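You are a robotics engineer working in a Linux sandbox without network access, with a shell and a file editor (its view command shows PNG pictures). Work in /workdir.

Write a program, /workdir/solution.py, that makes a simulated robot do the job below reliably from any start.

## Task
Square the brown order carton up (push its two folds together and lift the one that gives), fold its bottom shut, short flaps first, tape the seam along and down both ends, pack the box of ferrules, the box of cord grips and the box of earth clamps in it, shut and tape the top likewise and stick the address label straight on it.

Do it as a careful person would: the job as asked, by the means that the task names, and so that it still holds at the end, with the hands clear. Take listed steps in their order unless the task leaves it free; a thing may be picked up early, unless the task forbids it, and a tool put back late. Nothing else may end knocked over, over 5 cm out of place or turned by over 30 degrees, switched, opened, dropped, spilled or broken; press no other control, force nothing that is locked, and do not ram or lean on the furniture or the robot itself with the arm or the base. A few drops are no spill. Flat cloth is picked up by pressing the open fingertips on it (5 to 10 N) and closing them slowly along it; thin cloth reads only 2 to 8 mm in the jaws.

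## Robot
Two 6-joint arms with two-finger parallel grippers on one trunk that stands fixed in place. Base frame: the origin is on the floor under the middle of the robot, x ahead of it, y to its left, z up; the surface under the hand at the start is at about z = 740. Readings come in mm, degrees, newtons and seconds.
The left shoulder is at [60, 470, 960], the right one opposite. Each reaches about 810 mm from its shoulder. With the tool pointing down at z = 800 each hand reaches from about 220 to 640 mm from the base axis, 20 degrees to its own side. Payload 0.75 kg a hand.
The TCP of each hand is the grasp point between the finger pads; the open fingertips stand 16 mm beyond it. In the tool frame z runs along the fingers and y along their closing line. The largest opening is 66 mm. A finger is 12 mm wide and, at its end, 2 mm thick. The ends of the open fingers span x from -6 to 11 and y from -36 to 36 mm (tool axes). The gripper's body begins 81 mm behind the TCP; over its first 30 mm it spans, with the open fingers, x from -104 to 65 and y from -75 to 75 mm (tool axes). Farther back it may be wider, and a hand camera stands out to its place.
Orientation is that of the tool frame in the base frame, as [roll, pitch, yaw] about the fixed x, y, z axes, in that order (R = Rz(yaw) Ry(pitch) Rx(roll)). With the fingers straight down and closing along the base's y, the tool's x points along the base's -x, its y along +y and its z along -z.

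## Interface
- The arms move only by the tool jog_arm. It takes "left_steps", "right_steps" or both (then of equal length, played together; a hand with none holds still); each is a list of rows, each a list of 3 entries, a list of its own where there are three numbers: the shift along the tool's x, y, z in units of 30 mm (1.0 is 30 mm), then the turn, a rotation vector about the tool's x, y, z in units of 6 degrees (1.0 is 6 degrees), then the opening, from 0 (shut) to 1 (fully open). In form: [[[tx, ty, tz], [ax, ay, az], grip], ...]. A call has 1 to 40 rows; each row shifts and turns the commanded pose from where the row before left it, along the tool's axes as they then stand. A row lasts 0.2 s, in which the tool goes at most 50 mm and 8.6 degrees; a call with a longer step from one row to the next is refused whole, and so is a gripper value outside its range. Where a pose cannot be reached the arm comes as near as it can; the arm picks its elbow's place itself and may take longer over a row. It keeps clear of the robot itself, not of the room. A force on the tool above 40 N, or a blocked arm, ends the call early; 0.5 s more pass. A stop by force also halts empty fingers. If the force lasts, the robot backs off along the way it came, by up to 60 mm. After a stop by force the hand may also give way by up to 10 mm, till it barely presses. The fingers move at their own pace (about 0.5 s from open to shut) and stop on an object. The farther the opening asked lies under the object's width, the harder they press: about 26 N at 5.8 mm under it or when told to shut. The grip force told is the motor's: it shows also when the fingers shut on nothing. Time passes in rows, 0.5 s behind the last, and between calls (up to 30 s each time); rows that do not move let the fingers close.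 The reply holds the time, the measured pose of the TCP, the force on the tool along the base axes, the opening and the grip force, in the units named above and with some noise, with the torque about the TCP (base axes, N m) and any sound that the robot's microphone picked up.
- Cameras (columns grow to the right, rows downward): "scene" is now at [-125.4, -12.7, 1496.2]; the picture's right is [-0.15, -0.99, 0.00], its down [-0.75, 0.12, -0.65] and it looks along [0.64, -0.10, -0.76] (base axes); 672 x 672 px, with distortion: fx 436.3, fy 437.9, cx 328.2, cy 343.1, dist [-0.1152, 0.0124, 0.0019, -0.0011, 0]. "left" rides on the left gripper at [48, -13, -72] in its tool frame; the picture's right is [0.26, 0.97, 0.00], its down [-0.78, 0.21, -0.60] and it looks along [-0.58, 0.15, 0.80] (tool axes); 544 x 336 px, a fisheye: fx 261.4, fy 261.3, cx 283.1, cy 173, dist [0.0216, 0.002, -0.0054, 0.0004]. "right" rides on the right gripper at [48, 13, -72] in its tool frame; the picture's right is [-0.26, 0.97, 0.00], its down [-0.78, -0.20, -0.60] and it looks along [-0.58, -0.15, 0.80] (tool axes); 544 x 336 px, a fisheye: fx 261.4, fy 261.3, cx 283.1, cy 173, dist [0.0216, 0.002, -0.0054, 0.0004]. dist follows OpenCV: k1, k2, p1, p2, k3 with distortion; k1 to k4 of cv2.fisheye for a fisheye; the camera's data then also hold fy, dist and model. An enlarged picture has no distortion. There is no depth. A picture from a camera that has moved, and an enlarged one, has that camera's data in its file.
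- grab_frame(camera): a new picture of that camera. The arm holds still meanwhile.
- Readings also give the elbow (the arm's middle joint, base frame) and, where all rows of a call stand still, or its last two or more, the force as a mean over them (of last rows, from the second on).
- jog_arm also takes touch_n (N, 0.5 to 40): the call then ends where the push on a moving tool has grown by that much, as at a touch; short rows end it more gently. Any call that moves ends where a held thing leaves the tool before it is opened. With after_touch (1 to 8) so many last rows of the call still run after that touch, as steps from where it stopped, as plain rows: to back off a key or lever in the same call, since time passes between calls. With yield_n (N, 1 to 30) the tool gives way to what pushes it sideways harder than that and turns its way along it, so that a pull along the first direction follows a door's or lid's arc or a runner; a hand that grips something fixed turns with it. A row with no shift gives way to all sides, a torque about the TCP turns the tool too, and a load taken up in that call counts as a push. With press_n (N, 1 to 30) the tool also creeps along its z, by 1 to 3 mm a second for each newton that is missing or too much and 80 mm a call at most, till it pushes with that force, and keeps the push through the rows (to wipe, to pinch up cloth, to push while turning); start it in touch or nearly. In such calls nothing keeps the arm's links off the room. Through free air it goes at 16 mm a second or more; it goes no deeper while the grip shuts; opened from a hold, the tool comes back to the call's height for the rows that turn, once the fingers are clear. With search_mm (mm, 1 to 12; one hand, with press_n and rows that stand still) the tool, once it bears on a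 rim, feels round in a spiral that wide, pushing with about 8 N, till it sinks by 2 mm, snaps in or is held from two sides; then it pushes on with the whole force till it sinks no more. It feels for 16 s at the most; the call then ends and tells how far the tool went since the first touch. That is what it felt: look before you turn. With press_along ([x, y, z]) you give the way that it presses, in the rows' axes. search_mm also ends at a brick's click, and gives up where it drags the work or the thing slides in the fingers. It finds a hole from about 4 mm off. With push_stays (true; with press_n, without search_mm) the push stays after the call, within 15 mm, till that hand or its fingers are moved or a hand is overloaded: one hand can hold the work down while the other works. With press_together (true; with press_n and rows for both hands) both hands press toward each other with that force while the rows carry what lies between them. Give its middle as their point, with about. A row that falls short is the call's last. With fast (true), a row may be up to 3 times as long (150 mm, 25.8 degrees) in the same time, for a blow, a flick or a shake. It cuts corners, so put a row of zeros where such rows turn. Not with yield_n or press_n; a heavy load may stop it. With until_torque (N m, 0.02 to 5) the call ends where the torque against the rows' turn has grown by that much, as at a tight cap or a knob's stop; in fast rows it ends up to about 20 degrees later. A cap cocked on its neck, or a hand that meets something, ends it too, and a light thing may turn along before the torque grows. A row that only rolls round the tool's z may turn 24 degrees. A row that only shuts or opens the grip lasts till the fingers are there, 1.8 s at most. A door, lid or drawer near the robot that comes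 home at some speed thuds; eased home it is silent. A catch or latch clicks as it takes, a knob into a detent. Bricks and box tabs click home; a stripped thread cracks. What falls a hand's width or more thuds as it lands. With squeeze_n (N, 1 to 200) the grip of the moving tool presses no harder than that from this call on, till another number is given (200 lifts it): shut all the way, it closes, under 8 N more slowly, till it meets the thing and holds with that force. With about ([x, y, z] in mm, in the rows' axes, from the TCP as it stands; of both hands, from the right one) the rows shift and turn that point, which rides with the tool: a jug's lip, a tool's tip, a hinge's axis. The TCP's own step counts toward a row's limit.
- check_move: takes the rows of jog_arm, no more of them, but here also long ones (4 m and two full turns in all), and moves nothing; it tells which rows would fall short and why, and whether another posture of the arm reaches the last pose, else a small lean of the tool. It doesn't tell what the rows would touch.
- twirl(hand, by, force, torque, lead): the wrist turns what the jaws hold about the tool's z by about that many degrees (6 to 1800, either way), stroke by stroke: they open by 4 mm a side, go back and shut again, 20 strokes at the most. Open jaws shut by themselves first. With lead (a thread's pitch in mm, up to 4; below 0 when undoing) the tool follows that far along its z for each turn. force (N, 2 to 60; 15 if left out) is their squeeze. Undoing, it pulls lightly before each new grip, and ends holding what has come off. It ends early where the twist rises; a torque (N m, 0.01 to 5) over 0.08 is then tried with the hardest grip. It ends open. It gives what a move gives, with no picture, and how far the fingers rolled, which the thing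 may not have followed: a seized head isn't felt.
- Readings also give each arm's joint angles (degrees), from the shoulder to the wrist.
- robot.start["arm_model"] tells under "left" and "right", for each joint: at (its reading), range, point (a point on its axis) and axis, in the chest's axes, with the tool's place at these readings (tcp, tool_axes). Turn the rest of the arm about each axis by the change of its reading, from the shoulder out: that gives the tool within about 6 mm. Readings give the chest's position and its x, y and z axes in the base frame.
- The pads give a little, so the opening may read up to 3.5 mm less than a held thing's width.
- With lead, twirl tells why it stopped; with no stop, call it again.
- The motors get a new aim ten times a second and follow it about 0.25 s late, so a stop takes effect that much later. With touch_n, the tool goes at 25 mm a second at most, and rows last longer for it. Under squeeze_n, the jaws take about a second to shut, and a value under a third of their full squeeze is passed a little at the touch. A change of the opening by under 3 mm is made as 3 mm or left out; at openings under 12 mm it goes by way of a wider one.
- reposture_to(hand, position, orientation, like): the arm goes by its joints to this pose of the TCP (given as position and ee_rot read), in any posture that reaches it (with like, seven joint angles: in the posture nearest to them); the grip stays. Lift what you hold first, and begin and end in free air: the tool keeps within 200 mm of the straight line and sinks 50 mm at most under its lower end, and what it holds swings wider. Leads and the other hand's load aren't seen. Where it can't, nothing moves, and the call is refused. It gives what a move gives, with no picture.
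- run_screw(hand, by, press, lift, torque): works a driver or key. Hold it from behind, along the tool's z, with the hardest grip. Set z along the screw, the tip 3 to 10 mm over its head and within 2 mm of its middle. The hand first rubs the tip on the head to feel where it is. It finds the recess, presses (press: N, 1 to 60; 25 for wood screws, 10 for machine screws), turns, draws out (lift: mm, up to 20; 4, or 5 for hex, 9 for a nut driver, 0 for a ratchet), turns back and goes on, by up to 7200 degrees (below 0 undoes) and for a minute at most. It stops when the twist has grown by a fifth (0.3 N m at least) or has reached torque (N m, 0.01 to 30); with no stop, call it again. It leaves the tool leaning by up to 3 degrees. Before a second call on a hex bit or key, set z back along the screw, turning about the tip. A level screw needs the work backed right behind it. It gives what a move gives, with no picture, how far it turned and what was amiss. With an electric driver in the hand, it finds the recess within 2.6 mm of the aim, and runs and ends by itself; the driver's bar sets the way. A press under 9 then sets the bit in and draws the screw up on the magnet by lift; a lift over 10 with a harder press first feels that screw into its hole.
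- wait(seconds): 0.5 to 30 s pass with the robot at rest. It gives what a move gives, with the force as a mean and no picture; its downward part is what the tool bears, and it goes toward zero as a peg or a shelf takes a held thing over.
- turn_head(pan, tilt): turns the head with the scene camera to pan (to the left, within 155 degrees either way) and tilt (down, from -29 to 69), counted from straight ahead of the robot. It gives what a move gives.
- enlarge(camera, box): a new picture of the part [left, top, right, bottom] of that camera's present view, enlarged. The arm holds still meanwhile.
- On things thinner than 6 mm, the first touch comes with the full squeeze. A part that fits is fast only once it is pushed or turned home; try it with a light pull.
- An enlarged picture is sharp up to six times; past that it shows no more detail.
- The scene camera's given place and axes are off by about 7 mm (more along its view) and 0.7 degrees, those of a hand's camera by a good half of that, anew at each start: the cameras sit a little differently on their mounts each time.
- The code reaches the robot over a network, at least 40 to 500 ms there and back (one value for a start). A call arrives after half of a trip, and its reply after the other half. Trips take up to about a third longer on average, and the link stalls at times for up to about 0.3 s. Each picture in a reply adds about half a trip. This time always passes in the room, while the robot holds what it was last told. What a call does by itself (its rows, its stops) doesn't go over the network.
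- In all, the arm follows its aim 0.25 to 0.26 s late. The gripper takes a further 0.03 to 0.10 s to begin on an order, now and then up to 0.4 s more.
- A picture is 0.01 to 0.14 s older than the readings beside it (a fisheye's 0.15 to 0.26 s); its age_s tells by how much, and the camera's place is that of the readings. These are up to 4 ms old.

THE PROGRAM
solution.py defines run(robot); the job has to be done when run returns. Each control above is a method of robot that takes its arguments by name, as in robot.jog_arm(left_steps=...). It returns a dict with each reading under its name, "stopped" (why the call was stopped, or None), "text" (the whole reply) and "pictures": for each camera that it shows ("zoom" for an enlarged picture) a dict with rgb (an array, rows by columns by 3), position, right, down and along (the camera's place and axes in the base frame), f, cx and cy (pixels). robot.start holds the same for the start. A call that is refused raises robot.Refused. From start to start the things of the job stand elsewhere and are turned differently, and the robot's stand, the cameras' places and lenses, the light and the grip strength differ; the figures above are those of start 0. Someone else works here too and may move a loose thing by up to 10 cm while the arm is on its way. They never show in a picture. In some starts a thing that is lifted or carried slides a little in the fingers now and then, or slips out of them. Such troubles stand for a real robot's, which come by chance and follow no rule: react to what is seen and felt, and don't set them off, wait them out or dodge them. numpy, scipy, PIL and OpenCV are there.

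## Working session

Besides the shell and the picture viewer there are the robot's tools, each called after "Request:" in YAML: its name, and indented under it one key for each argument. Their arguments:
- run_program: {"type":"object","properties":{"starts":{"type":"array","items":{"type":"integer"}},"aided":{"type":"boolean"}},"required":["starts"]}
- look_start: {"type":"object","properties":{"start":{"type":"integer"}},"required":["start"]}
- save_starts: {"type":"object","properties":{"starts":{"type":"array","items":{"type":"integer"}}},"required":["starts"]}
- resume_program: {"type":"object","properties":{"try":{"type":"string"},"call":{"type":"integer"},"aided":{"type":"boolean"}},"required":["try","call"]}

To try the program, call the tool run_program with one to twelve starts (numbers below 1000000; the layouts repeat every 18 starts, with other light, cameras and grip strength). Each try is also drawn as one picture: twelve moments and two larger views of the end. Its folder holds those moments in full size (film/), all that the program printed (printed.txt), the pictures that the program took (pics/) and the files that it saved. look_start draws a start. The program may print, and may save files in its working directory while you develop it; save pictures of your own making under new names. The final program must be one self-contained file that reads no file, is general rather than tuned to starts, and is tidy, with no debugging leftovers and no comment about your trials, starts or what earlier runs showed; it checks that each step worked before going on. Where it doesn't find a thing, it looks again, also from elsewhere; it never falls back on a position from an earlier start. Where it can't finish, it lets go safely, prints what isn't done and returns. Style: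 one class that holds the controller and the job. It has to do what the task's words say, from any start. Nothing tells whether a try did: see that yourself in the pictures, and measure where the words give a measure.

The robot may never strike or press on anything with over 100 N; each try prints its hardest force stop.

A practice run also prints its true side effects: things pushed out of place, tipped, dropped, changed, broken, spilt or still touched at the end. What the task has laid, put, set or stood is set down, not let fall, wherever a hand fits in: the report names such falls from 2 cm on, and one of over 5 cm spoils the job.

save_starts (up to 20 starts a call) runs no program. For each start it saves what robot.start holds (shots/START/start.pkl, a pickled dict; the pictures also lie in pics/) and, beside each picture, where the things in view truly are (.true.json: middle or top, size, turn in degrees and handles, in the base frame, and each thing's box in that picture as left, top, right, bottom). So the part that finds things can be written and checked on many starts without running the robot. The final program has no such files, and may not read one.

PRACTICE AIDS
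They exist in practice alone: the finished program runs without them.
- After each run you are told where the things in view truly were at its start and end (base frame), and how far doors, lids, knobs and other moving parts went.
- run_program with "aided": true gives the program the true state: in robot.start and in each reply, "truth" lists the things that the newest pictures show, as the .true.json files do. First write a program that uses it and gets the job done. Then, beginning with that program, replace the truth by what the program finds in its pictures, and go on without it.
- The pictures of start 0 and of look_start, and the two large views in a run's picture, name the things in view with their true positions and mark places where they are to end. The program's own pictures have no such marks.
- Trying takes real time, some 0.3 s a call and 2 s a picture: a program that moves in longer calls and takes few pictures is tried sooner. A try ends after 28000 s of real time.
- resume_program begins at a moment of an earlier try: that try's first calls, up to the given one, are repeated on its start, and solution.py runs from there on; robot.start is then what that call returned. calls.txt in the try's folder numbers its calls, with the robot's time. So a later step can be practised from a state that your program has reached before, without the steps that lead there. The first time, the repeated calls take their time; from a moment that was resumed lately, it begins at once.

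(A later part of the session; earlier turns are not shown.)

```bash
cd /workdir; cat src/a_head.py src/b_motion.py
```

```text
"""Squares up, tapes, packs, shuts and labels an order carton with two soft arms.

Lengths are in mm, angles in degrees, forces in N, all in the base frame.  A hand's pose is the
place of its fingertips and the axes of its tool.
"""
import functools
import itertools
import re

import cv2
import numpy as np
from scipy.optimize import least_squares
from scipy.spatial.distance import cdist
from scipy.spatial.transform import Rotation

X, Y, Z = np.eye(3)
SIDE = {'left': 1, 'right': -1}
TABLE = 740.0
TIP = np.array([2.0, 0.0, 16.0])
LIMITS = np.array([[-172, 172], [-100, 68], [6, 174], [-172, 172], [-102, 122], [-172, 172]], float)
STIFFNESS = np.array([75, 270, 110, 58, 70, 8.0])
SAG = np.array([0, -0.32, 0.36, 0, 0, 0])
FRICTION = np.array([0.08, 0.09, 0.37, 0.14, 0.18, 0.11])
DRAG = np.array([0, 0.58, 0, 0, 0, 0])
JOINT_STEP = np.array([4.5, 4.5, 5.5, 7, 7, 7])
PARK = np.array([0, -22, 110, 0, 92, 0.0])
SURVEY_POSTURES = ((67, 23, 100, -68, 33, -59), (75, 27, 91, -59, 78, -117), (52, 48, 54, -46, 109, -114),
                   (69, 53, 48, -53, 106, -76), (40, 36, 60, 10, 95, 103), (43, 45, 60, 60, 75, 27),
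                   (10, 12, 114, 65, 57, 88), (-5, 20, 102, 58, 85, 70))
WOOD = np.array([205, 165, 105.0])
ROLLER = np.array([141.5, -50.5, 0])
BOXES = {'ferrules': (100, 50, 42), 'cord grips': (85, 55, 45), 'earth clamps': (110, 48, 40)}


def vec(*parts):
    return np.array(parts, float)


def norm(v):
    return float(np.linalg.norm(v))


def unit(v):
    return v / norm(v)


def sind(angle):
    return np.sin(np.radians(angle))


def cosd(angle):
    return np.cos(np.radians(angle))


def heading(angle):
    return vec(cosd(angle), sind(angle), 0)


def bearing(v):
    return float(np.degrees(np.arctan2(v[1], v[0])))


def wrap(angle, period=360):
    return (angle + period / 2) % period - period / 2


def level(point, z):
    return vec(point[0], point[1], z)


def spin(vector):
    """The rotation matrix of a rotation vector."""
    return cv2.Rodrigues(np.radians(np.asarray(vector, float)))[0]


def turn_of(matrix):
    return np.degrees(Rotation.from_matrix(matrix).as_rotvec())


def frame(z, x):
    """Tool axes with the fingers along z and the hand camera on the side of x."""
    z = unit(z)
    x = unit(x - z * (x @ z))
    return np.column_stack([x, np.cross(z, x), z])


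def lattice(*axes):
    return np.stack(np.meshgrid(*axes, indexing='ij'), -1).reshape(-1, len(axes)).astype(float)


GUN_PARTS = (np.array([vec(35, 7.5, z) + 55 * heading(angle) for angle in range(0, 360, 15) for z in (-24, 24)]),
             lattice((-153, -33), (-29, -3), (-20, 16)), ROLLER + lattice((-12, 12), (-12, 12), (-27, 27)))


def arm_chain(hand, q):
    """Fingertips, tool axes, and a point and the direction of each joint's axis."""
    sign = -SIDE[hand]
    shoulder = vec(60, 470 * SIDE[hand], 960)
    waist = spin(Z * sign * q[0])
    elbow = shoulder + waist @ spin(Y * q[1]) @ vec(60, 0, 300)
    forearm = waist @ spin(Y * (q[1] + q[2] - 90))
    wrist = elbow + 300 * forearm[:, 0]
    bent = forearm @ spin(X * sign * q[3]) @ spin(Y * q[4])
    axes = bent @ spin(X * sign * q[5]) @ np.column_stack([-Z, Y, X])
    points = np.array([shoulder, shoulder, elbow, wrist, wrist, wrist])
    directions = np.array([sign * Z, waist[:, 1], waist[:, 1], sign * forearm[:, 0], bent[:, 1], sign * bent[:, 0]])
    return wrist + axes @ (TIP + 199.7 * Z), axes, points, directions


def forward(hand, q):
    return arm_chain(hand, q)[:2]


def inverse(hand, tip, axes, flipped=None):
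    """Joint angles for a pose, or None where it is out of reach.  The wrist is flipped if that turns it less."""
    sign = -SIDE[hand]
    wrist = tip - axes @ (TIP + 199.7 * Z) - vec(60, 470 * SIDE[hand], 960)
    span, upper = norm(wrist), np.hypot(60, 300)
    if not 40 < span < upper + 298:
        return None
    rise = np.degrees(np.arcsin(wrist[2] / span) + np.arccos((upper ** 2 + span ** 2 - 300 ** 2) / (2 * upper * span)))
    pitch = 180 - rise - np.degrees(np.arccos((upper ** 2 + 300 ** 2 - span ** 2) / (600 * upper)))
    shoulder = 90 - rise - np.degrees(np.arctan2(60, 300))
    rest = (spin(Z * bearing(wrist)) @ spin(Y * pitch)).T @ axes @ np.column_stack([-Z, Y, X]).T
    roll, twist = np.degrees(np.arctan2([rest[1, 0], rest[0, 1]], [-rest[2, 0], rest[0, 2]]))
    bend = np.degrees(np.arccos(np.clip(rest[0, 0], -1, 1)))
    if abs(roll) > 115 if flipped is None else flipped:
        roll, bend, twist = wrap(roll + 180), -bend, wrap(twist + 180)
    q = vec(sign * bearing(wrist), shoulder, pitch - shoulder + 90, sign * roll, bend, sign * twist)
    return q if np.all((q > LIMITS[:, 0]) & (q < LIMITS[:, 1])) else None


def nearest(hand, tip, axes, near):
    """The joint angles for a pose that the arm gets to from near without swinging its wrist round, or None."""
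    found = [q for q in (inverse(hand, tip, axes, flipped) for flipped in (False, True))
             if q is not None and abs(q - near)[[3, 5]].max() < 100]
    return min(found, key=lambda q: norm(q - near), default=None)


def joint_line(start, end, pace=1.0):
    count = int(np.max(abs(end - start) / JOINT_STEP) / pace) + 1
    return list(np.linspace(start, end, count + 1)[1:])


@functools.lru_cache(None)
def hand_hull(hand, opening):
    """Points on the outside of a hand, from its fingertips in the tool's axes."""
    parts = [lattice((-18, 22), np.linspace(-75, 75, 7), (-72, -98)), lattice((-40, 12), (-28, 28), (-110, -130)),
             lattice((43, 59), -13 * SIDE[hand] + vec(-9, 9), (-72, -90))]
    parts += [lattice((x,), (-22, 0, 22), (z,)) for x, z in ((-102, -93), (-113, -116), (-72, -136), (-62, -113))]
    parts += [np.array([33 * heading(a) + z * Z for a in range(0, 360, 45)]) for z in (-140, -175, -215)]
    for back, side in itertools.product((0, 15, 33, 50, 66), (-1, 1)):
        across = side * (opening / 2 + vec(0.09 * back, 2 + 0.38 * back))
        parts.append(lattice((-3.5 - 0.28 * back, 7.5 + 0.34 * back), across, (16 - back,)))
    return np.vstack(parts) - TIP


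def project(camera, points):
    local = (points - camera['position']) @ camera['axes']
    x, y = local[..., 0] / local[..., 2], local[..., 1] / local[..., 2]
    if camera.get('model') == 'fisheye':
        angle = np.arctan2(np.hypot(local[..., 0], local[..., 1]), local[..., 2])
        gain = angle * np.polyval([*camera['dist'][::-1], 1], angle ** 2) / (np.hypot(x, y) + 1e-12)
        x, y = x * gain, y * gain
    elif camera.get('model') == 'radial':
        k1, k2, p1, p2, k3 = camera['dist']
        r2 = x * x + y * y
        gain = np.polyval([k3, k2, k1, 1], r2)
        x, y = x * gain + 2 * p1 * x * y + p2 * (r2 + 2 * x * x), y * gain + p1 * (r2 + 2 * y * y) + 2 * p2 * x * y
    return np.stack([camera['f'] * x + camera['cx'], camera.get('fy', camera['f']) * y + camera['cy']], -1)


def fisheye_rays(camera, pixels):
    """Directions through pixels of a hand camera, in that camera's axes."""
    lens = np.array([[camera['f'], 0, camera['cx']], [0, camera['fy'], camera['cy']], [0, 0, 1]])
    flat = cv2.fisheye.undistortPoints(pixels.reshape(-1, 1, 2).astype(float), lens, np.array(camera['dist'], float))
    return np.c_[flat.reshape(-1, 2), np.ones(len(pixels))]


def on_height(origin, rays, z):
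    return origin + rays * ((z - origin[2]) / rays[:, 2])[:, None]


def sample(image, pixels):
    """Interpolated values of an image at pixels; zero outside it."""
    flat = pixels.reshape(-1, 2).astype(np.float32)
    padded = np.vstack([flat, np.zeros((-len(flat) % 256, 2), np.float32)]).reshape(-1, 256, 2)
    values = cv2.remap(image, padded, None, cv2.INTER_LINEAR)
    return values.reshape(-1, *image.shape[2:])[:len(flat)].reshape(*pixels.shape[:-1], *image.shape[2:])


def climb(score, start, steps, rounds=3):
    """A local maximum of score, by steps along each parameter that are halved round by round."""
    best = np.array(start, float)
    top = score(best)
    for size in 0.5 ** np.arange(rounds):
        for _ in range(12):
            before = top
            for i, sign in itertools.product(np.flatnonzero(steps), (1, -1)):
                trial = best.copy()
                trial[i] += sign * size * steps[i]
                value = score(trial)
                if value > top:
                    best, top = trial, value
            if top == before:
                break
    return best, top


def carton_axes(carton):
    """Columns: along the long walls, across them, and toward the end whose flaps are worked on."""
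    ahead = heading(carton['yaw'])
    left = np.cross(Z, ahead)
    return np.column_stack({'tube': (-left, Z, -ahead), 'side': (Z, left, -ahead)}.get(carton['lie'], (ahead, left, Z)))


def carton_faces(carton):
    """The walls and flaps as (corner, side, side).  Flaps are counted near, left, far, right."""
    slant = 70 * heading(carton['angle'])
    corners = [-100 * X - slant, -100 * X + slant, 100 * X + slant, 100 * X - slant]
    other = 90 if carton['lie'] in ('side', 'upright') else 0
    faces = []
    for i, corner in enumerate(corners):
        side = corners[(i + 1) % 4] - corner
        out, hinge = unit(np.cross(Z, side)), 57.5 if i % 2 else 53.5
        faces.append((corner + 3.5 * out - hinge * Z, side, 2 * hinge * Z))
        for end, fold in ((Z, carton['flaps'][i]), (-Z, other)):
            face = cosd(fold) * out + sind(fold) * end
            faces.append((corner + hinge * end + 3.5 * face + 2 * unit(side), side - 4 * unit(side),
                          70 * (cosd(fold) * end - sind(fold) * out)))
    height = {'tube': 3.5 + slant[1], 'legs': 125.5, 'side': 103.5, 'upright': 61}[carton['lie']]
    faces = np.array(faces) @ carton_axes(carton).T
    faces[:, 0] += level(carton['centre'], TABLE + height)
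    return faces


def block_faces(top, yaw, size):
    length, width, height = (spin(Z * yaw) * size).T
    corner = top - (length + width) / 2
    return np.array([(corner, length, width), (corner, length, -height), (corner, width, -height),
                     (corner + width, length, -height), (corner + length, width, -height)])


def spots_on(faces):
    return (faces[:, :1] + lattice((0.15, 0.5, 0.85), (0.2, 0.8)) @ faces[:, 1:]).reshape(-1, 3)


def outline(faces, eye, spacing=9):
    """Points and directions on those edges of the faces that can be seen from eye."""
    corner, first, second = faces[:, 0], faces[:, 1], faces[:, 2]
    starts = np.vstack([corner, corner, corner + first, corner + second])
    spans = np.vstack([first, second, second, first])
    lengths = np.linalg.norm(spans, axis=1)
    counts = np.round(lengths / spacing + 0.013).astype(int)
    edge = np.repeat(np.arange(len(counts)), counts)
    part = (np.arange(len(edge)) - np.repeat(np.cumsum(counts) - counts, counts) + 0.5) / counts[edge]
    points = starts[edge] + part[:, None] * spans[edge]
    dual = np.linalg.inv(np.stack([first, second, np.cross(first, second)], -1))
    origin = np.einsum('fij,fj->fi', dual, eye - corner)[:, None]
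    rays = (points - eye) @ dual.transpose(0, 2, 1)
    depth = -origin[..., 2] / (rays[..., 2] + 1e-15)
    hits = origin[..., :2] + depth[..., None] * rays[..., :2]
    seen = ~((abs(hits - 0.5) < 0.515).all(-1) & (depth > 0) & (depth < 0.995)).any(0)
    return points[seen], (spans / np.maximum(lengths, 1e-9)[:, None])[edge][seen]


class Packer:
    """The controller of both arms, what it sees, and the job.  A step that fails raises RuntimeError."""

    def __init__(self, robot):
        self.robot = robot
        self.now = robot.start
        self.offset = {hand: np.zeros(6) for hand in SIDE}
        self.trim = {hand: np.zeros(6) for hand in SIDE}
        self.slack = {hand: np.zeros(6) for hand in SIDE}
        self.aim = {hand: self.joints(hand) for hand in SIDE}
        self.goal = {hand: (self.joints(hand), 66.0, np.zeros(3)) for hand in SIDE}
        self.adrift = set(SIDE)
        self.carried = {hand: np.zeros((0, 3)) for hand in SIDE}
        self.lever = {hand: np.zeros(3) for hand in SIDE}
        self.load = {hand: (np.zeros(3), 0) for hand in SIDE}
        self.holding = dict.fromkeys(SIDE)
        self.boxes, self.packed = {}, []
        self.taped = dict.fromkeys(('far end', 'far half', 'near half'), False)
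        self.heard = ''
        self.scene_error = np.zeros(6)
        self.tint = np.ones(3)
        self.card_hue = 33.2
        self.obstacles = {'platform': (vec(-325, 0, 833), 0, 500, 900), 'unknown': (vec(600, 0, 862), 0, 400, 900)}

    # ------------------------------------------------------------------ moving the arms

    def joints(self, hand):
        return np.delete(self.now[hand + '_joint angles'], 2) + self.offset[hand]

    def pose(self, hand):
        return forward(hand, self.joints(hand))

    def target(self, hand):
        return forward(hand, self.goal[hand][0])

    def width(self, hand):
        return self.now[hand + '_grip_width']

    def deflection(self, hand, q, force):
        """How far the soft joints give under the arm's weight, its load and a push at the end of its lever."""
        tip, axes, points, directions = arm_chain(hand, q)
        middle, weight = self.load[hand]
        torques = sum(np.cross(directions, tip + axes @ place - points) @ push
                      for place, push in ((self.lever[hand], force), (middle, weight * Z), (-130 * Z, 4.7 * Z)))
        torques[1] += np.cross(directions[1], points[2] - points[1]) @ Z * 9.5
        return SAG + np.degrees(torques / 1000 / STIFFNESS)

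    def miss(self, hand):
        """How far the end of the hand's lever is from where it should be."""
        (tip, axes), (to, onto) = self.pose(hand), self.target(hand)
        return tip - to + (axes - onto) @ self.lever[hand]

    def plan_rows(self, hand, path):
        """Rows along a path of (joints, opening, force), whether each is too long, and the state after it."""
        aim, slack = self.aim[hand], self.slack[hand]
        q, _, force = self.goal[hand]
        last = q + self.deflection(hand, q, force)
        rows = []
        for step in path:
            give = self.deflection(hand, step[0], step[2])
            loaded = step[0] + give
            slack = np.clip(slack + (loaded - last) / 0.08, -1, 1)
            before, (tip, axes) = aim, forward(hand, aim)
            aim, last = loaded - self.offset[hand] + self.trim[hand] + (FRICTION + DRAG * abs(give)) * slack, loaded
            aim[4] = np.copysign(max(abs(aim[4]), 2), aim[4])
            to, onto = forward(hand, aim)
            shift, turn = axes.T @ (to - onto @ TIP - tip) + TIP, turn_of(axes.T @ onto)
            long = norm(shift) > 49 or norm(turn) > 8.5 or abs(aim - before).max() > 12
            rows.append(([(shift / 30).tolist(), (turn / 6).tolist(), float(np.clip(step[1] / 66, 0, 1))], long, step, aim, slack))
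        return rows

    def play(self, paths):
        """Runs joint paths together.  False where a force or a limit ended them early."""
        count = max(map(len, paths.values()))
        paths = {hand: path + path[-1:] * (count - len(path)) for hand, path in paths.items()}
        while count:
            rows = {hand: self.plan_rows(hand, path[:40]) for hand, path in paths.items()}
            steps = {hand + '_steps': [row[0] for row in planned] for hand, planned in rows.items()}
            long = [i for planned in rows.values() for i, row in enumerate(planned) if row[1]]
            if long:
                self.split_row(paths, min(long))
                count += 1
                if count > 600:
                    raise RuntimeError('a move could not be cut into rows')
                continue
            self.now = self.robot.jog_arm(**steps)
            text = self.now['text']
            self.heard += ' '.join(re.findall(r'heard.*', text))
            stopped = bool(self.now['stopped']) or 'out of reach' in text
            done = min(count, 40)
            if stopped:
                row = re.search(r'row (\d+)', text)
                done = int(np.clip(int(row.group(1)), 1, done)) if row else done
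            for hand, planned in rows.items():
                self.goal[hand], self.aim[hand], self.slack[hand] = planned[done - 1][2:]
            if stopped:
                self.adrift.update(paths)
                self.aim.update({hand: self.joints(hand) - self.offset[hand] for hand in paths})
                if 'held thing left' not in text:
                    self.goal.update({hand: (self.joints(hand), self.goal[hand][1], np.zeros(3)) for hand in paths})
                    return False
            paths = {hand: path[done:] for hand, path in paths.items()}
            count -= done
        return True

    def split_row(self, paths, index):
        for hand, path in paths.items():
            before = path[index - 1] if index else (self.aim[hand] + self.offset[hand] - self.trim[hand],
                                                    self.goal[hand][1], np.zeros(3))
            path.insert(index, tuple((a + b) / 2 for a, b in zip(before, path[index])))

    def move(self, speed=12, turn=5, rest=1, left=None, right=None):
        """Straight moves through waypoints (fingertips, axes[, opening[, force]]); None keeps a part."""
        ways = {hand: way if isinstance(way, list) else [way]
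                for hand, way in (('left', left), ('right', right)) if way is not None}
        last = {hand: (*self.target(hand), *self.goal[hand][1:]) for hand in ways}
        paths = {hand: [] for hand in ways}
        for i in range(max(map(len, ways.values()))):
            ends = {}
            for hand, way in ways.items():
                given = (*way[min(i, len(way) - 1)], None, None)
                ends[hand] = [old if new is None else new for old, new in zip(last[hand][:3], given)]
                ends[hand].append(np.zeros(3) if given[3] is None else given[3])
            count = int(np.ceil(max(max(norm(end[0] - last[hand][0]) / speed, norm(end[3] - last[hand][3]) / 3,
                                        norm(turn_of(end[1] @ last[hand][1].T)) / turn, 1)
                                    for hand, end in ends.items())))
            for (hand, end), part in itertools.product(ends.items(), np.arange(1, count + 1) / count):
                tip, axes, opening, force = last[hand]
                axes = spin(part * turn_of(end[1] @ axes.T)) @ axes
                q = nearest(hand, tip + part * (end[0] - tip), axes, (paths[hand] or [self.goal[hand]])[-1][0])
                if q is None:
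                    raise RuntimeError(f'the {hand} hand cannot reach {np.round(end[0])}')
                paths[hand].append((q, opening + part * (end[2] - opening), force + part * (end[3] - force)))
            last = ends
        if not self.play({hand: path + path[-1:] * rest for hand, path in paths.items()}):
            raise RuntimeError('a hand was stopped')

    def feel(self, hand, pose, way):
        """Presses lightly on a face that should be at a pose, and returns how much farther along a way it is."""
        for depth in (3, 6, 9, 12):
            self.move(3, rest=2, **{hand: (pose[0] + depth * way, pose[1])})
            if self.miss(hand) @ way < -2.2:
                break
        return (self.pose(hand)[0] - pose[0]) @ way

    def grip(self, hand, opening, rows=3):
        q, _, force = self.goal[hand]
        return self.play({hand: [(q, opening, force)] * rows})

    def settle(self, *hands, within=1.8):
        """Makes up for what is left of sag and friction, with the hands in free air."""
        for _ in range(3):
            off = [hand for hand in hands if norm(self.pose(hand)[0] - self.target(hand)[0]) > within]
            if not off:
                break
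            for hand in off:
                error = self.goal[hand][0] - self.joints(hand)
                self.trim[hand] += 0.8 * error
                self.slack[hand] = np.where(abs(error) > 0.12, np.sign(error), self.slack[hand])
            self.play({hand: [self.goal[hand]] * 2 for hand in off})

    def anchor(self, hand):
        """Gives the arm an absolute command, so that later rows start from a known one."""
        read = self.joints(hand) - self.offset[hand]
        tip, axes = forward(hand, read)
        try:
            self.now = self.robot.reposture_to(
                hand=hand, position=(tip - axes @ TIP).tolist(), like=np.insert(read, 2, 0).tolist(),
                orientation=Rotation.from_matrix(axes).as_euler('xyz', degrees=True).tolist())
        except self.robot.Refused:
            return
        self.aim[hand] = read
        self.adrift.discard(hand)

    # ------------------------------------------------------------------ free ways

    def clearance(self, hand, q, opening, ignore=()):
        """The least distance of the hand, its load and the forearm from the table and the things."""
        tip, axes, joints, _ = arm_chain(hand, q)
        points = np.vstack([hand_hull(hand, round(opening)), self.carried[hand]]) @ axes.T + tip
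        points = np.vstack([points, np.linspace(joints[2], joints[3], 6) - 35 * Z])
        least = np.inf if 'table' in ignore else points[:, 2].min() - TABLE
        for name, (top, yaw, half_length, half_width) in self.obstacles.items():
            if name not in ignore:
                local = (points - top) @ spin(Z * yaw)
                gaps = np.c_[abs(local[:, :2]) - (half_length, half_width), local[:, 2]]
                least = min(least, (np.linalg.norm(np.maximum(gaps, 0), axis=1) + np.minimum(gaps.max(1), 0)).min())
        return least

    def route(self, hand, end, opening, pace):
        """The shortest clear way of the joints, straight or by way of raised postures."""
        start = self.goal[hand][0]
        need = min(15, *(self.clearance(hand, q, opening) - 3 for q in (start, end)))

        def raised(q):
            tip, axes = forward(hand, q)
            found = [nearest(hand, tip + lift * Z + aside * SIDE[hand] * Y, axes, q)
                     for lift, aside in ((50, 0), (110, 0), (180, 0), (260, 0), (110, 80), (200, 120))]
            return [[]] + [[q] for q in found if q is not None]

        ways = [[start, *first, *middle, *second, end]
                for first, second, middle in itertools.product(raised(start), raised(end), ([], [PARK]))]
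        for way in sorted(ways, key=lambda way: np.max(abs(np.diff(way, axis=0)) / JOINT_STEP, axis=1).sum()):
            path = [q for a, b in zip(way, way[1:]) for q in joint_line(a, b, pace)]
            if all(self.clearance(hand, q, opening) >= need for q in path):
                return path
        raise RuntimeError(f'no clear way for the {hand} hand')

    def travel(self, pace=1.0, **ends):
        """Takes hands through free air to (fingertips, axes, opening[, flipped wrist]) or (joints, opening)."""
        paths = {}
        for hand, end in ends.items():
            if len(end) == 2:
                q, opening = end
            else:
                q, opening = inverse(hand, end[0], end[1], *end[3:]), end[2]
            if q is None:
                raise RuntimeError(f'the {hand} hand cannot reach {np.round(end[0])}')
            if hand in self.adrift:
                self.anchor(hand)
            self.trim[hand] = np.zeros(6)
            path = self.route(hand, q, max(opening, self.goal[hand][1]), pace)
            paths[hand] = [(q, opening, np.zeros(3)) for q in path + path[-1:]]
        if not self.play(paths):
            raise RuntimeError('a hand was stopped on its way')
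        self.adrift.update(hand for hand in ends if norm(self.pose(hand)[0] - self.target(hand)[0]) > 7)

    def approach(self, find, plan, seen=None):
        """Takes hands to the poses planned for a thing, and anew if it has been moved meanwhile."""
        thing = seen or find()
        for _ in range(3):
            ends = plan(thing)
            self.travel(**ends)
            before, thing = thing, find()
            if norm(thing['centre'] - before['centre']) < 10 and abs(wrap(thing['yaw'] - before['yaw'], 180)) < 7:
                self.settle(*ends)
                return thing
        raise RuntimeError('a thing does not stay where it is seen')

    def park(self, *hands):
        away = [hand for hand in hands or SIDE if norm(self.goal[hand][0] - PARK) > 1]
        if away:
            self.travel(**{hand: (PARK, 0 if self.holding[hand] else 66) for hand in away})

    def best_posture(self, hand, choices, ignore=(), margin=8):
        """The first choice whose poses (fingertips, axes, opening) are all in reach and clear, else the clearest."""
        best = None
        for choice, poses in choices:
            joints = [inverse(hand, *pose[:2]) for pose in poses]
            if any(q is None or q[4] * np.sign(joints[0][4]) < 10 or q[2] < 25 for q in joints):
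                continue
            gap = min(self.clearance(hand, q, pose[2], ignore) for q, pose in zip(joints, poses))
            if gap >= margin:
                return choice
            if gap > 0 and (best is None or gap > best[0]):
                best = (gap, choice)
```

```bash
cd /workdir; cat src/c_calib.py src/d_vision.py src/e_survey.py
```

```text
    # ------------------------------------------------------------------ pictures and calibration

    def camera(self, picture, error=np.zeros(6)):
        axes = np.column_stack([picture['right'], picture['down'], picture['along']])
        return dict(picture, position=picture['position'] + error[:3], axes=spin(error[3:]) @ axes)

    def look(self, centre, radius):
        """An enlarged picture round a point, with true camera place and even colours."""
        pixel = project(self.overview, centre)
        half = radius * self.overview['f'] / norm(centre - self.overview['position'])
        size = self.overview['rgb'].shape[1::-1]
        box = np.clip(np.r_[pixel - half, pixel + half], 0, [*size, *size])
        reply = self.robot.enlarge(camera='scene', box=[int(edge) for edge in box])
        view = self.camera(reply['pictures']['zoom'], self.scene_error)
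        view['rgb'] = (view['rgb'] * self.tint).astype(np.float32)
        return view

    def plan_view(self, views, points):
        """The colours at points, blended from the views that show them."""
        total, weights = np.zeros(points.shape), np.zeros(points.shape[:-1])
        for view in views:
            pixels = project(view, points)
            inside = np.minimum(pixels, np.subtract(view['rgb'].shape[1::-1], 1) - pixels).min(-1)
            weight = np.clip(inside, 0, 200) ** 2 * ((points - view['position']) @ view['axes'][:, 2] > 20)
            total += sample(view['rgb'], pixels) * weight[..., None]
            weights += weight
        return (total / np.maximum(weights, 1e-9)[..., None]).astype(np.float32)

    def table_grid(self, z=TABLE, step=1):
        xs, ys = np.arange(190, 780, step), np.arange(-720, 520, step)
        return lattice(xs, ys, (z,)).reshape(len(xs), len(ys), 3)

    def woody(self, image):
        hue, saturation, value = self.hsv(image, 1)
        return (hue > 16) & (hue < 68) & (saturation > 0.14) & (saturation < 0.69) & (value > 75)

    def grain(self, image):
        grey = np.log(image.mean(2) + 10)
        band = cv2.GaussianBlur(grey, (0, 0), 1.2) - cv2.GaussianBlur(grey, (0, 0), 6)
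        return band / np.sqrt(cv2.GaussianBlur(band * band, (0, 0), 8) + 1e-5)

    def match_grain(self, view, surface, reference, usable, reach, half=20):
        """Pairs of places where a hand camera and the scene camera show the same patch of the table."""
        image = self.plan_view([view], surface)
        whole = cv2.erode(self.woody(image).astype(np.uint8), np.ones((2 * half + 7,) * 2, np.uint8), borderValue=0)
        grain, pairs = self.grain(image), []
        for i, j in np.argwhere(whole[::16, ::16]) * 16:
            top, left = max(0, i - half - reach), max(0, j - half - reach)
            fit = cv2.matchTemplate(reference[top:i + half + reach + 1, left:j + half + reach + 1],
                                    grain[i - half:i + half + 1, j - half:j + half + 1], cv2.TM_CCOEFF_NORMED)
            _, peak, _, (u, v) = cv2.minMaxLoc(fit)
            found = (top + v + half, left + u + half)
            if peak > 0.45 and 0 < u < fit.shape[1] - 1 and 0 < v < fit.shape[0] - 1 and usable[found]:
                fine = [(a - b) / (2 * (a + b - 2 * peak) - 1e-9) for a, b in (fit[[v - 1, v + 1], u], fit[v, [u - 1, u + 1]])]
                pairs.append((surface[i, j], surface[found] + vec(*fine, 0)))
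        return np.array(pairs).reshape(-1, 2, 3)

    def register(self, picture, surface, reference, usable):
        """Rays of a hand camera and the places on the table that they truly meet, or None."""
        error = np.zeros(6)
        for reach, scale in ((48, 6), (16, 2), (5, 0.6)):
            view = self.camera(picture, error)
            pairs = self.match_grain(view, surface, reference, usable, reach)
            if len(pairs) < 12:
                return None
            rays, places = (pairs[:, 0] - view['position']) @ view['axes'], pairs[:, 1]

            def misses(trial):
                moved = self.camera(picture, trial)
                hits = on_height(moved['position'], rays @ moved['axes'].T, places[:, 2])
                return np.r_[(hits - places)[:, :2].ravel(), scale * trial / (15, 15, 15, 4, 4, 4)]

            for width in (3 * scale, scale):
                error = least_squares(misses, error, loss='cauchy', f_scale=width).x
        good = np.flatnonzero(np.linalg.norm(misses(error)[:-6].reshape(-1, 2), axis=1) < 1)
        if len(good) < max(30, 0.4 * len(pairs)):
            return None
        good = good[np.linspace(0, len(good) - 1, 30).astype(int)]
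        return rays[good], places[good]

    def fingertip_rays(self, pictures):
        """Rays to the outer corners of both open fingertips, which all pictures of a hand share."""
        grey = np.percentile([picture['rgb'].mean(2) for picture in pictures], 70, axis=0)
        dark = (grey < 0.55 * np.median(grey[40:100, 200:340])).astype(np.uint8)
        dark[:70] = dark[:, :120] = dark[:, -120:] = 0
        _, labels, stats, _ = cv2.connectedComponentsWithStats(cv2.morphologyEx(dark, cv2.MORPH_OPEN, np.ones((2, 2))))
        fingers = sorted(np.argsort(-stats[1:, 4])[:2] + 1, key=lambda label: stats[label, 0])
        corners = []
        for label, inward in zip(fingers, (1, -1)):
            pixels = np.argwhere(labels == label)[:, ::-1]
            corners.append(pixels[np.argmin(pixels @ (-0.5 * inward, 1))])
        return fisheye_rays(pictures[0], np.array(corners)) if len(corners) == 2 else None

    def calibrate(self, views, flat):
        """Finds the joints' offsets and the cameras' errors from the wood grain that all cameras see."""
        surface = self.table_grid()
        across, along, _ = np.moveaxis((surface - flat['centre']) @ spin(Z * flat['yaw']), -1, 0)
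        card = (abs(along) < 172) & (abs(across) < 127)
        surface[card, 2] = np.interp(along[card], (-170, 30, 170), (749, 753, 747))
        image = self.plan_view(views, surface)
        reference = self.grain(image)
        usable = cv2.erode(self.woody(image).astype(np.uint8), np.ones((31, 31), np.uint8))
        sights, mounts, corners = [], {}, {}
        for hand in SIDE:
            pictures = []
            for posture in SURVEY_POSTURES:
                self.travel(**{hand: (vec(*posture), 66)})
                self.grip(hand, 66, rows=1)
                picture = self.robot.grab_frame(camera=hand)['pictures'][hand]
                pictures.append(picture)
                read = self.joints(hand) - self.offset[hand]
                tip, axes = forward(hand, read)
                mounts[hand] = (axes.T @ (picture['position'] - tip), axes.T @ self.camera(picture)['axes'])
                found = self.register(picture, surface, reference, usable)
                if found:
                    sights.append((hand, read, mounts[hand], *found))
            self.park(hand)
            corners[hand] = self.fingertip_rays(pictures)
        if any(sum(sight[0] == hand for sight in sights) < 4 for hand in SIDE):
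            return False
        eye = views[0]['position']

        def misses(values):
            scene, arms = values[:6], dict(zip(SIDE, values[6:].reshape(2, 12)))
            out = [values / np.r_[5, 5, 5, 0.6, 0.6, 0.6, np.tile([3] * 6 + [4] * 3 + [0.4] * 3, 2)]]
            for hand, read, (place, turn), rays, places in sights:
                tip, axes = forward(hand, read + arms[hand][:6])
                hits = on_height(tip + axes @ (place + arms[hand][6:9]),
                                 rays @ (axes @ spin(arms[hand][9:]) @ turn).T, places[:, 2])
                true = on_height(eye + scene[:3], (places - eye) @ spin(scene[3:]).T, places[:, 2])
                out.append((hits - true)[:, :2].ravel() / 1.5)
            for hand, (place, turn) in mounts.items():
                if corners[hand] is not None:
                    hits = on_height(place + arms[hand][6:9], corners[hand] @ (spin(arms[hand][9:]) @ turn).T, 0)
                    out.append((hits[:, :2] - [(5.4, -33.9), (5.4, 33.1)]).ravel() / 0.5)
            return np.concatenate(out)

        fit = least_squares(misses, np.zeros(30), loss='soft_l1')
        if np.median(abs(fit.fun)) > 1:
            return False
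        self.scene_error = self.scene_error + fit.x[:6]
        for hand, arm in zip(SIDE, fit.x[6:].reshape(2, 12)):
            self.offset[hand] = arm[:6]
        return True

    # ------------------------------------------------------------------ finding things

    def hsv(self, image, blur):
        return cv2.split(cv2.cvtColor(cv2.GaussianBlur(image, (0, 0), blur), cv2.COLOR_RGB2HSV))

    def card_map(self, image):
        """1 on card and tape, -1 on other things, 0 where a hand or the platform is in the way; and where none is."""
        hue, saturation, value = self.hsv(image, 1.5)
        card = np.where((hue < 20) | (saturation < 0.3), -1, np.clip((self.card_hue + 1.3 - hue) / 0.8, -1, 1))
        black = cv2.morphologyEx(np.uint8((saturation < 0.27) & (value < 115)), cv2.MORPH_OPEN, np.ones((5, 5)))
        clear = np.float32(1 - cv2.dilate(black, np.ones((11, 11))))
        return np.float32(card * clear), clear

    def edge_field(self, image, scale, card=0, clear=1):
        """Per pixel, how clear an edge is there, as the cosine and sine of twice its direction, and if it is in view."""
        blank = np.zeros(image.shape[:2], np.float32)
        smooth = cv2.GaussianBlur(np.dstack([np.log(image + 12), blank + 0.1 * card]), (0, 0), scale)
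        gx, gy = (cv2.Sobel(smooth, -1, *order) * scale / 8 for order in ((1, 0), (0, 1)))
        xx, yy, xy = (gx * gx).sum(2), (gy * gy).sum(2), (gx * gy).sum(2)
        field = np.dstack([yy - xx, -2 * xy]) * (clear / (xx + yy + 0.06 ** 2))[..., None]
        return cv2.GaussianBlur(np.dstack([field, blank + clear]), (0, 0), 0.7 * scale)

    def agreement(self, view, field, points, directions, shifts=np.zeros((1, 3))):
        """How much of some edges the picture shows and how much it could show, for each of some shifts."""
        pixels = project(view, points)
        along = project(view, points + directions) - pixels
        twice = (along[:, 0] + 1j * along[:, 1]) ** 2
        twice /= np.sqrt(abs(twice)) + 1e-9
        twice /= np.maximum(1, np.exp(-cdist(pixels, pixels, 'sqeuclidean') / 100) @ abs(twice) / 2)
        seen = sample(field, project(view, points + shifts[:, None]))
        return seen[..., 0] @ twice.real + seen[..., 1] @ twice.imag, (0.15 + 0.85 * seen[..., 2]) @ abs(twice) + 1e-9

    def sweep(self, view, field, faces_at, paint, start, reach, swing, keep=3):
        """The likeliest places (x, y, yaw) of a shape, within reach and swing of start."""
        span = np.arange(-reach, reach + 1, 5)
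        shifts = lattice(span, span, (0,))
        found = []
        for yaw in start[2] + np.arange(-swing, swing + 1, 4):
            faces, painted = faces_at(vec(start[0], start[1], yaw))
            seen, most = self.agreement(view, field, *outline(faces, view['position'], 14), shifts)
            scores = seen / most + 0.5 * sample(paint, project(view, spots_on(painted) + shifts[:, None])).mean(1)
            found.append((scores.max(), vec(*(start[:2] + shifts[scores.argmax(), :2]), yaw)))
        return [place for _, place in sorted(found, key=lambda item: -item[0])[:keep]]

    def silhouette(self, view, faces):
        shape = np.zeros(view['rgb'].shape[:2], np.uint8)
        for corners in project(view, faces[:, :1] + vec((0, 0), (1, 0), (1, 1), (0, 1)) @ faces[:, 1:]):
            cv2.fillConvexPoly(shape, np.int32(16 * corners), 1, cv2.LINE_8, 4)
        return shape

    def fit_carton(self, view, guess, reach, swing, loose):
        """The carton that fits a view best, and how well.  loose maps flaps to the range of their folds."""
        def shaped(values):
            rest = values[3:] if len(values) > 3 else (guess['angle'], *guess['flaps'])
            return dict(guess, centre=vec(values[0], values[1], 0), yaw=values[2], angle=rest[0], flaps=list(rest[1:]))

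        def measure(values, field):
            faces = carton_faces(shaped(values))
            seen, most = self.agreement(view, field, *outline(faces, view['position']))
            return seen[0], most[0], np.minimum(sample(card, project(view, spots_on(faces))), 0).sum()

        def score(values, field):
            seen, most, astray = measure(values, field)
            return seen - 0.2 * most + 5 * astray - 0.02 * (values[3] - guess['angle']) ** 2

        card, clear = self.card_map(view['rgb'])
        wide, coarse, fine = (self.edge_field(view['rgb'], scale, card, clear) for scale in (2.5, 2, 1))
        steps = vec(3, 3, 1.5, 2 * (guess['angle'] > 10), *[4 * (i in loose) for i in range(4)])
        fits = []
        for place in self.sweep(view, wide, lambda v: [carton_faces(shaped(v))] * 2, card,
                                vec(*guess['centre'][:2], guess['yaw']), reach, swing):
            values = climb(lambda v: score(v, coarse), np.r_[place, guess['angle'], guess['flaps']],
                           steps * (np.arange(8) < 4), 2)[0]
            for i, (low, high) in loose.items():
                trials = [np.where(np.arange(8) == 4 + i, fold, values) for fold in np.arange(low, high + 1, 2.5)]
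                values = max(trials, key=lambda v: score(v, fine))
            fits.append((score(values, fine), values))
        values = climb(lambda v: score(v, fine), max(fits, key=lambda fit: fit[0])[1], steps / 2)[0]
        seen, most, _ = measure(values, fine)
        shape = self.silhouette(view, carton_faces(shaped(values)))
        ring = cv2.dilate(shape, np.ones((31, 31))) > cv2.dilate(shape, np.ones((5, 5)))
        fill = (card[shape > 0].sum() / (clear[shape > 0].sum() + 1) - card[ring].sum() / (clear[ring].sum() + 1)) / 2
        self.parts = (seen / most, fill)
        return shaped(values), seen / most * np.clip((fill - 0.3) / 0.45, 0, 1)

    def fit_block(self, view, size, z, start, reach, swing, paint):
        """The place (x, y, yaw) of a block whose top is at z and has the colour that paint marks, and how well it fits."""
        def faces_at(values):
            return block_faces(level(values, z), values[2], size)[:5 if size[2] else 1]

        def score(values):
            faces = faces_at(values)
            seen, most = self.agreement(view, fine, *outline(faces[:1], view['position'], 4))
            inside = faces[0, 0] + lattice(np.linspace(0.08, 0.92, 5), np.linspace(0.1, 0.9, 4)) @ faces[0, 1:]
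            return seen[0] / most[0] * min(1, 0.3 + sample(paint, project(view, inside)).mean())

        fine = self.edge_field(view['rgb'], 1.2)
        places = self.sweep(view, self.edge_field(view['rgb'], 2.5), lambda v: (faces_at(v), faces_at(v)[:1]), paint,
                            start, reach, swing, keep=5)
        return max((climb(score, place, (2, 2, 2)) for place in places), key=lambda fit: fit[1])

    def colours(self, image):
        """Masks of the colours by which the things are known."""
        hue, saturation, value = self.hsv(image, 1)
        masks = {'blue': (abs(hue - 220) < 25) & (saturation > 0.35) & (value > 35),
                 'green': (abs(hue - 135) < 42) & (saturation > 0.28) & (value > 35),
                 'orange': (abs(hue - 29) < 12) & (saturation > 0.68) & (value > 60),
                 'white': (saturation < 0.3) & (value > 140),
                 'brown': (abs(hue - 31) < 12) & (abs(saturation - 0.45) < 0.17) & (value > 70),
                 'wood': (abs(hue - 36) < 14) & (abs(saturation - 0.5) < 0.18) & (value > 70),
                 'dark': value < 95}
        return {name: mask.astype(np.float32) for name, mask in masks.items()}

    def blobs(self, mask, grid, least, bridge=3):
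        """The patches of a mask as arrays of places, the largest first."""
        closed = cv2.morphologyEx(mask.astype(np.uint8), cv2.MORPH_CLOSE, np.ones((bridge, bridge)))
        _, labels, stats, _ = cv2.connectedComponentsWithStats(cv2.morphologyEx(closed, cv2.MORPH_OPEN, np.ones((3, 3))))
        return [grid[labels == label] for label in np.argsort(-stats[1:, 4]) + 1 if stats[label, 4] >= least]

    def rectangle(self, places):
        """Middle, heading of the long side, length and width of the rectangle round some places."""
        middle, (first, second), yaw = cv2.minAreaRect(places[:, :2].astype(np.float32))
        return vec(*middle, places[0, 2]), wrap(yaw + 90 * (first < second), 180), max(first, second), min(first, second)

    def find_gun(self, views):
        """The middle and heading of the lying tape gun, from its green hub and handle."""
        grid = self.table_grid(794)
        masks = self.colours(self.plan_view(views, grid))
        patches = self.blobs(masks['green'], grid, 1200)
        eye = views[0]['position']
        for hub, handle in itertools.permutations(patches[:6], 2):
            middle, _, length, width = self.rectangle(hub)
            rear = on_height(eye, handle - eye, 775).mean(0)
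            if 45 < width and length < 85 and self.rectangle(handle)[2] > 90 and abs(norm((middle - rear)[:2]) - 130) < 22:
                yaw = bearing(hub.mean(0) - rear) - 10.4
                return {'centre': level(hub.mean(0) - spin(Z * yaw) @ vec(35, 7.5, 0), 769), 'yaw': yaw}
        return None

    def find_tray(self, views):
        grid = self.table_grid(748)
        for patch in self.blobs(self.colours(self.plan_view(views, grid))['blue'], grid, 5000, bridge=9):
            middle, yaw, length, width = self.rectangle(patch)
            if 230 < length < 330 and 120 < width < 175:
                return {'centre': middle, 'yaw': yaw}
        return None

    def find_label(self, views):
        """The middle of the label on its feeder and the heading from its free end into the feeder."""
        grid = self.table_grid(815)
        masks = self.colours(self.plan_view(views, grid))
        for patch in self.blobs(masks['white'], grid, 3000, bridge=7):
            middle, yaw, length, width = self.rectangle(patch)
            if abs(length - 100) < 12 and abs(width - 64) < 10:
                beside = middle + lattice((-15, 10, 35), (-43, 43), (0,)) @ spin(Z * yaw).T
                if self.colours(self.plan_view(views, beside[None]))['dark'].mean() > 0.5:
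                    return {'centre': middle, 'yaw': yaw}
        return None

    def find_surroundings(self, views):
        """The table's near edge, and the leaflet and the cloth as obstacles."""
        grid = self.table_grid(step=2)
        masks = self.colours(self.plan_view(views, grid))
        lane = (grid[0, :, 1] > self.gun['centre'][1] + 100) & (grid[0, :, 1] < self.tray['centre'][1] - 100)
        self.near = grid[np.argmax(np.convolve(masks['wood'][:, lane].mean(1) > 0.8, np.ones(8), 'valid') == 8), 0, 0]
        self.far = grid[-1, 0, 0]
        for patch in self.blobs(masks['white'] * (grid[..., 0] > 480), grid, 1500)[:1]:
            ends = [patch[np.argmin(patch @ vec(1, side * 0.7, 0))] for side in (1, -1)]
            if norm(ends[1] - ends[0]) > 250:
                yaw = bearing(ends[1] - ends[0]) - 90
                self.far = min(end[0] for end in ends)
                for back in (0, 30, 60, 90):
                    top = level((ends[0] + ends[1]) / 2 + (back + 60) * heading(yaw), 800 + 2.3 * back)
                    self.obstacles[f'leaflet {back}'] = (top, yaw, 60, 212)
        for patch in self.blobs(masks['orange'] * (grid[..., 1] > self.tray['centre'][1]), grid, 1000)[:1]:
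            corner = patch.min(0)
            self.obstacles['cloth'] = (level(corner + (130, 120, 0), 855), 0, 150, 130)

    def find_box(self, view, name, start, reach, swing, z=744):
        size = BOXES[name]
        paint = self.colours(view['rgb'])['brown' if name == 'ferrules' else 'white']
        place, quality = self.fit_block(view, size, z + size[2], start, reach, swing, paint)
        return {'centre': level(place, z + size[2]), 'yaw': wrap(place[2], 180), 'quality': quality}

    def white_balance(self, views):
        """The gains that give the bare table its usual colour."""
        image = self.plan_view(views, self.table_grid(step=4))
        wood = image[self.woody(image)]
        return WOOD / np.median(wood[wood.sum(1) > np.percentile(wood.sum(1), 45)], axis=0)

    def table_views(self):
        return [self.look(vec(450, y, TABLE), 250) for y in (-530, -240, 50, 340)]

    def mark_obstacles(self):
        self.obstacles['tray'] = (level(self.tray['centre'], 790), self.tray['yaw'], 125, 56)
        self.obstacles['feeder'] = (level(self.label['centre'] + 22 * heading(self.label['yaw']), 817),
                                    self.label['yaw'], 72, 61)
        for name, top, *halves in (('roll', (35, 7.5, 29), 55, 55), ('handle', (-90, -16, 18), 65, 15),
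                                   ('roller', (115, -35, 29), 40, 28)):
            self.obstacles[name] = (self.gun['centre'] + spin(self.gun['yaw'] * Z) @ top, self.gun['yaw'], *halves)

    def locate(self, *states, loose=None, reach=30, swing=12, **expected):
        """Finds the carton in one of some states, near where it is expected or else farther off."""
        guesses = [{**self.carton, **expected, **state} for state in states or [{}]]
        best = None
        for reach, swing in ((reach, swing), (130, 44)):
            view = self.look(level(guesses[0]['centre'], TABLE + (5 if guesses[0]['angle'] < 10 else 100)), 190 + reach)
            for guess in guesses:
                fit = self.fit_carton(view, guess, reach, swing, loose or {})
                best = fit if best is None or fit[1] > best[1] else best
                if best[1] > 0.3:
                    break
            if best[1] > 0.2:
                break
        if best[1] < 0.15:
            raise RuntimeError('the carton is not to be seen as expected')
        self.view = view
        return self.note_carton(best[0])

    def note_carton(self, carton):
        self.carton = carton
        faces = carton_faces(self.carton)
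        corners = np.vstack([faces[:, 0], faces[:, 0] + faces[:, 2], faces.sum(1)])
        extent = abs((corners - self.carton['centre']) @ spin(Z * self.carton['yaw'])).max(0)
        self.obstacles['carton'] = (level(self.carton['centre'], extent[2]), self.carton['yaw'], *extent[:2])
        return self.carton

    def survey(self):
        """Finds all things of the job and calibrates the arms against the scene camera."""
        self.park()
        for _ in range(3):
            line = vec(420, -120, 800) - self.robot.start['pictures']['scene']['position']
            self.robot.turn_head(pan=bearing(line), tilt=float(np.degrees(np.arcsin(-unit(line)[2]))))
            self.overview = self.camera(self.robot.grab_frame(camera='scene')['pictures']['scene'])
            self.tint = self.tint * self.white_balance([dict(self.overview, rgb=self.overview['rgb'] * self.tint)])
            views = self.table_views()
            self.gun, self.tray, self.label = self.find_gun(views), self.find_tray(views), self.find_label(views)
            if not (self.gun and self.tray and self.label):
                continue
            self.carton = {'lie': 'tube', 'angle': 2, 'flaps': [0] * 4, 'yaw': 0,
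                           'centre': level((self.gun['centre'] + self.tray['centre']) / 2, 0)}
            flat = self.locate(reach=130, swing=32)
            self.card_hue = float(np.median(self.hsv(self.view['rgb'], 1.5)[0][self.silhouette(self.view, carton_faces(flat)) > 0]))
            if self.calibrate(views, flat):
                break
        else:
            raise RuntimeError('the things of the job could not be made out')
        views = [dict(view, **{key: self.camera(self.overview, self.scene_error)[key] for key in ('position', 'axes')})
                 for view in views]
        self.gun, self.tray, self.label = (self.find_gun(views) or self.gun, self.find_tray(views) or self.tray,
                                           self.find_label(views) or self.label)
        self.find_surroundings(views)
        self.mark_obstacles()
        del self.obstacles['unknown']
        self.locate()
```

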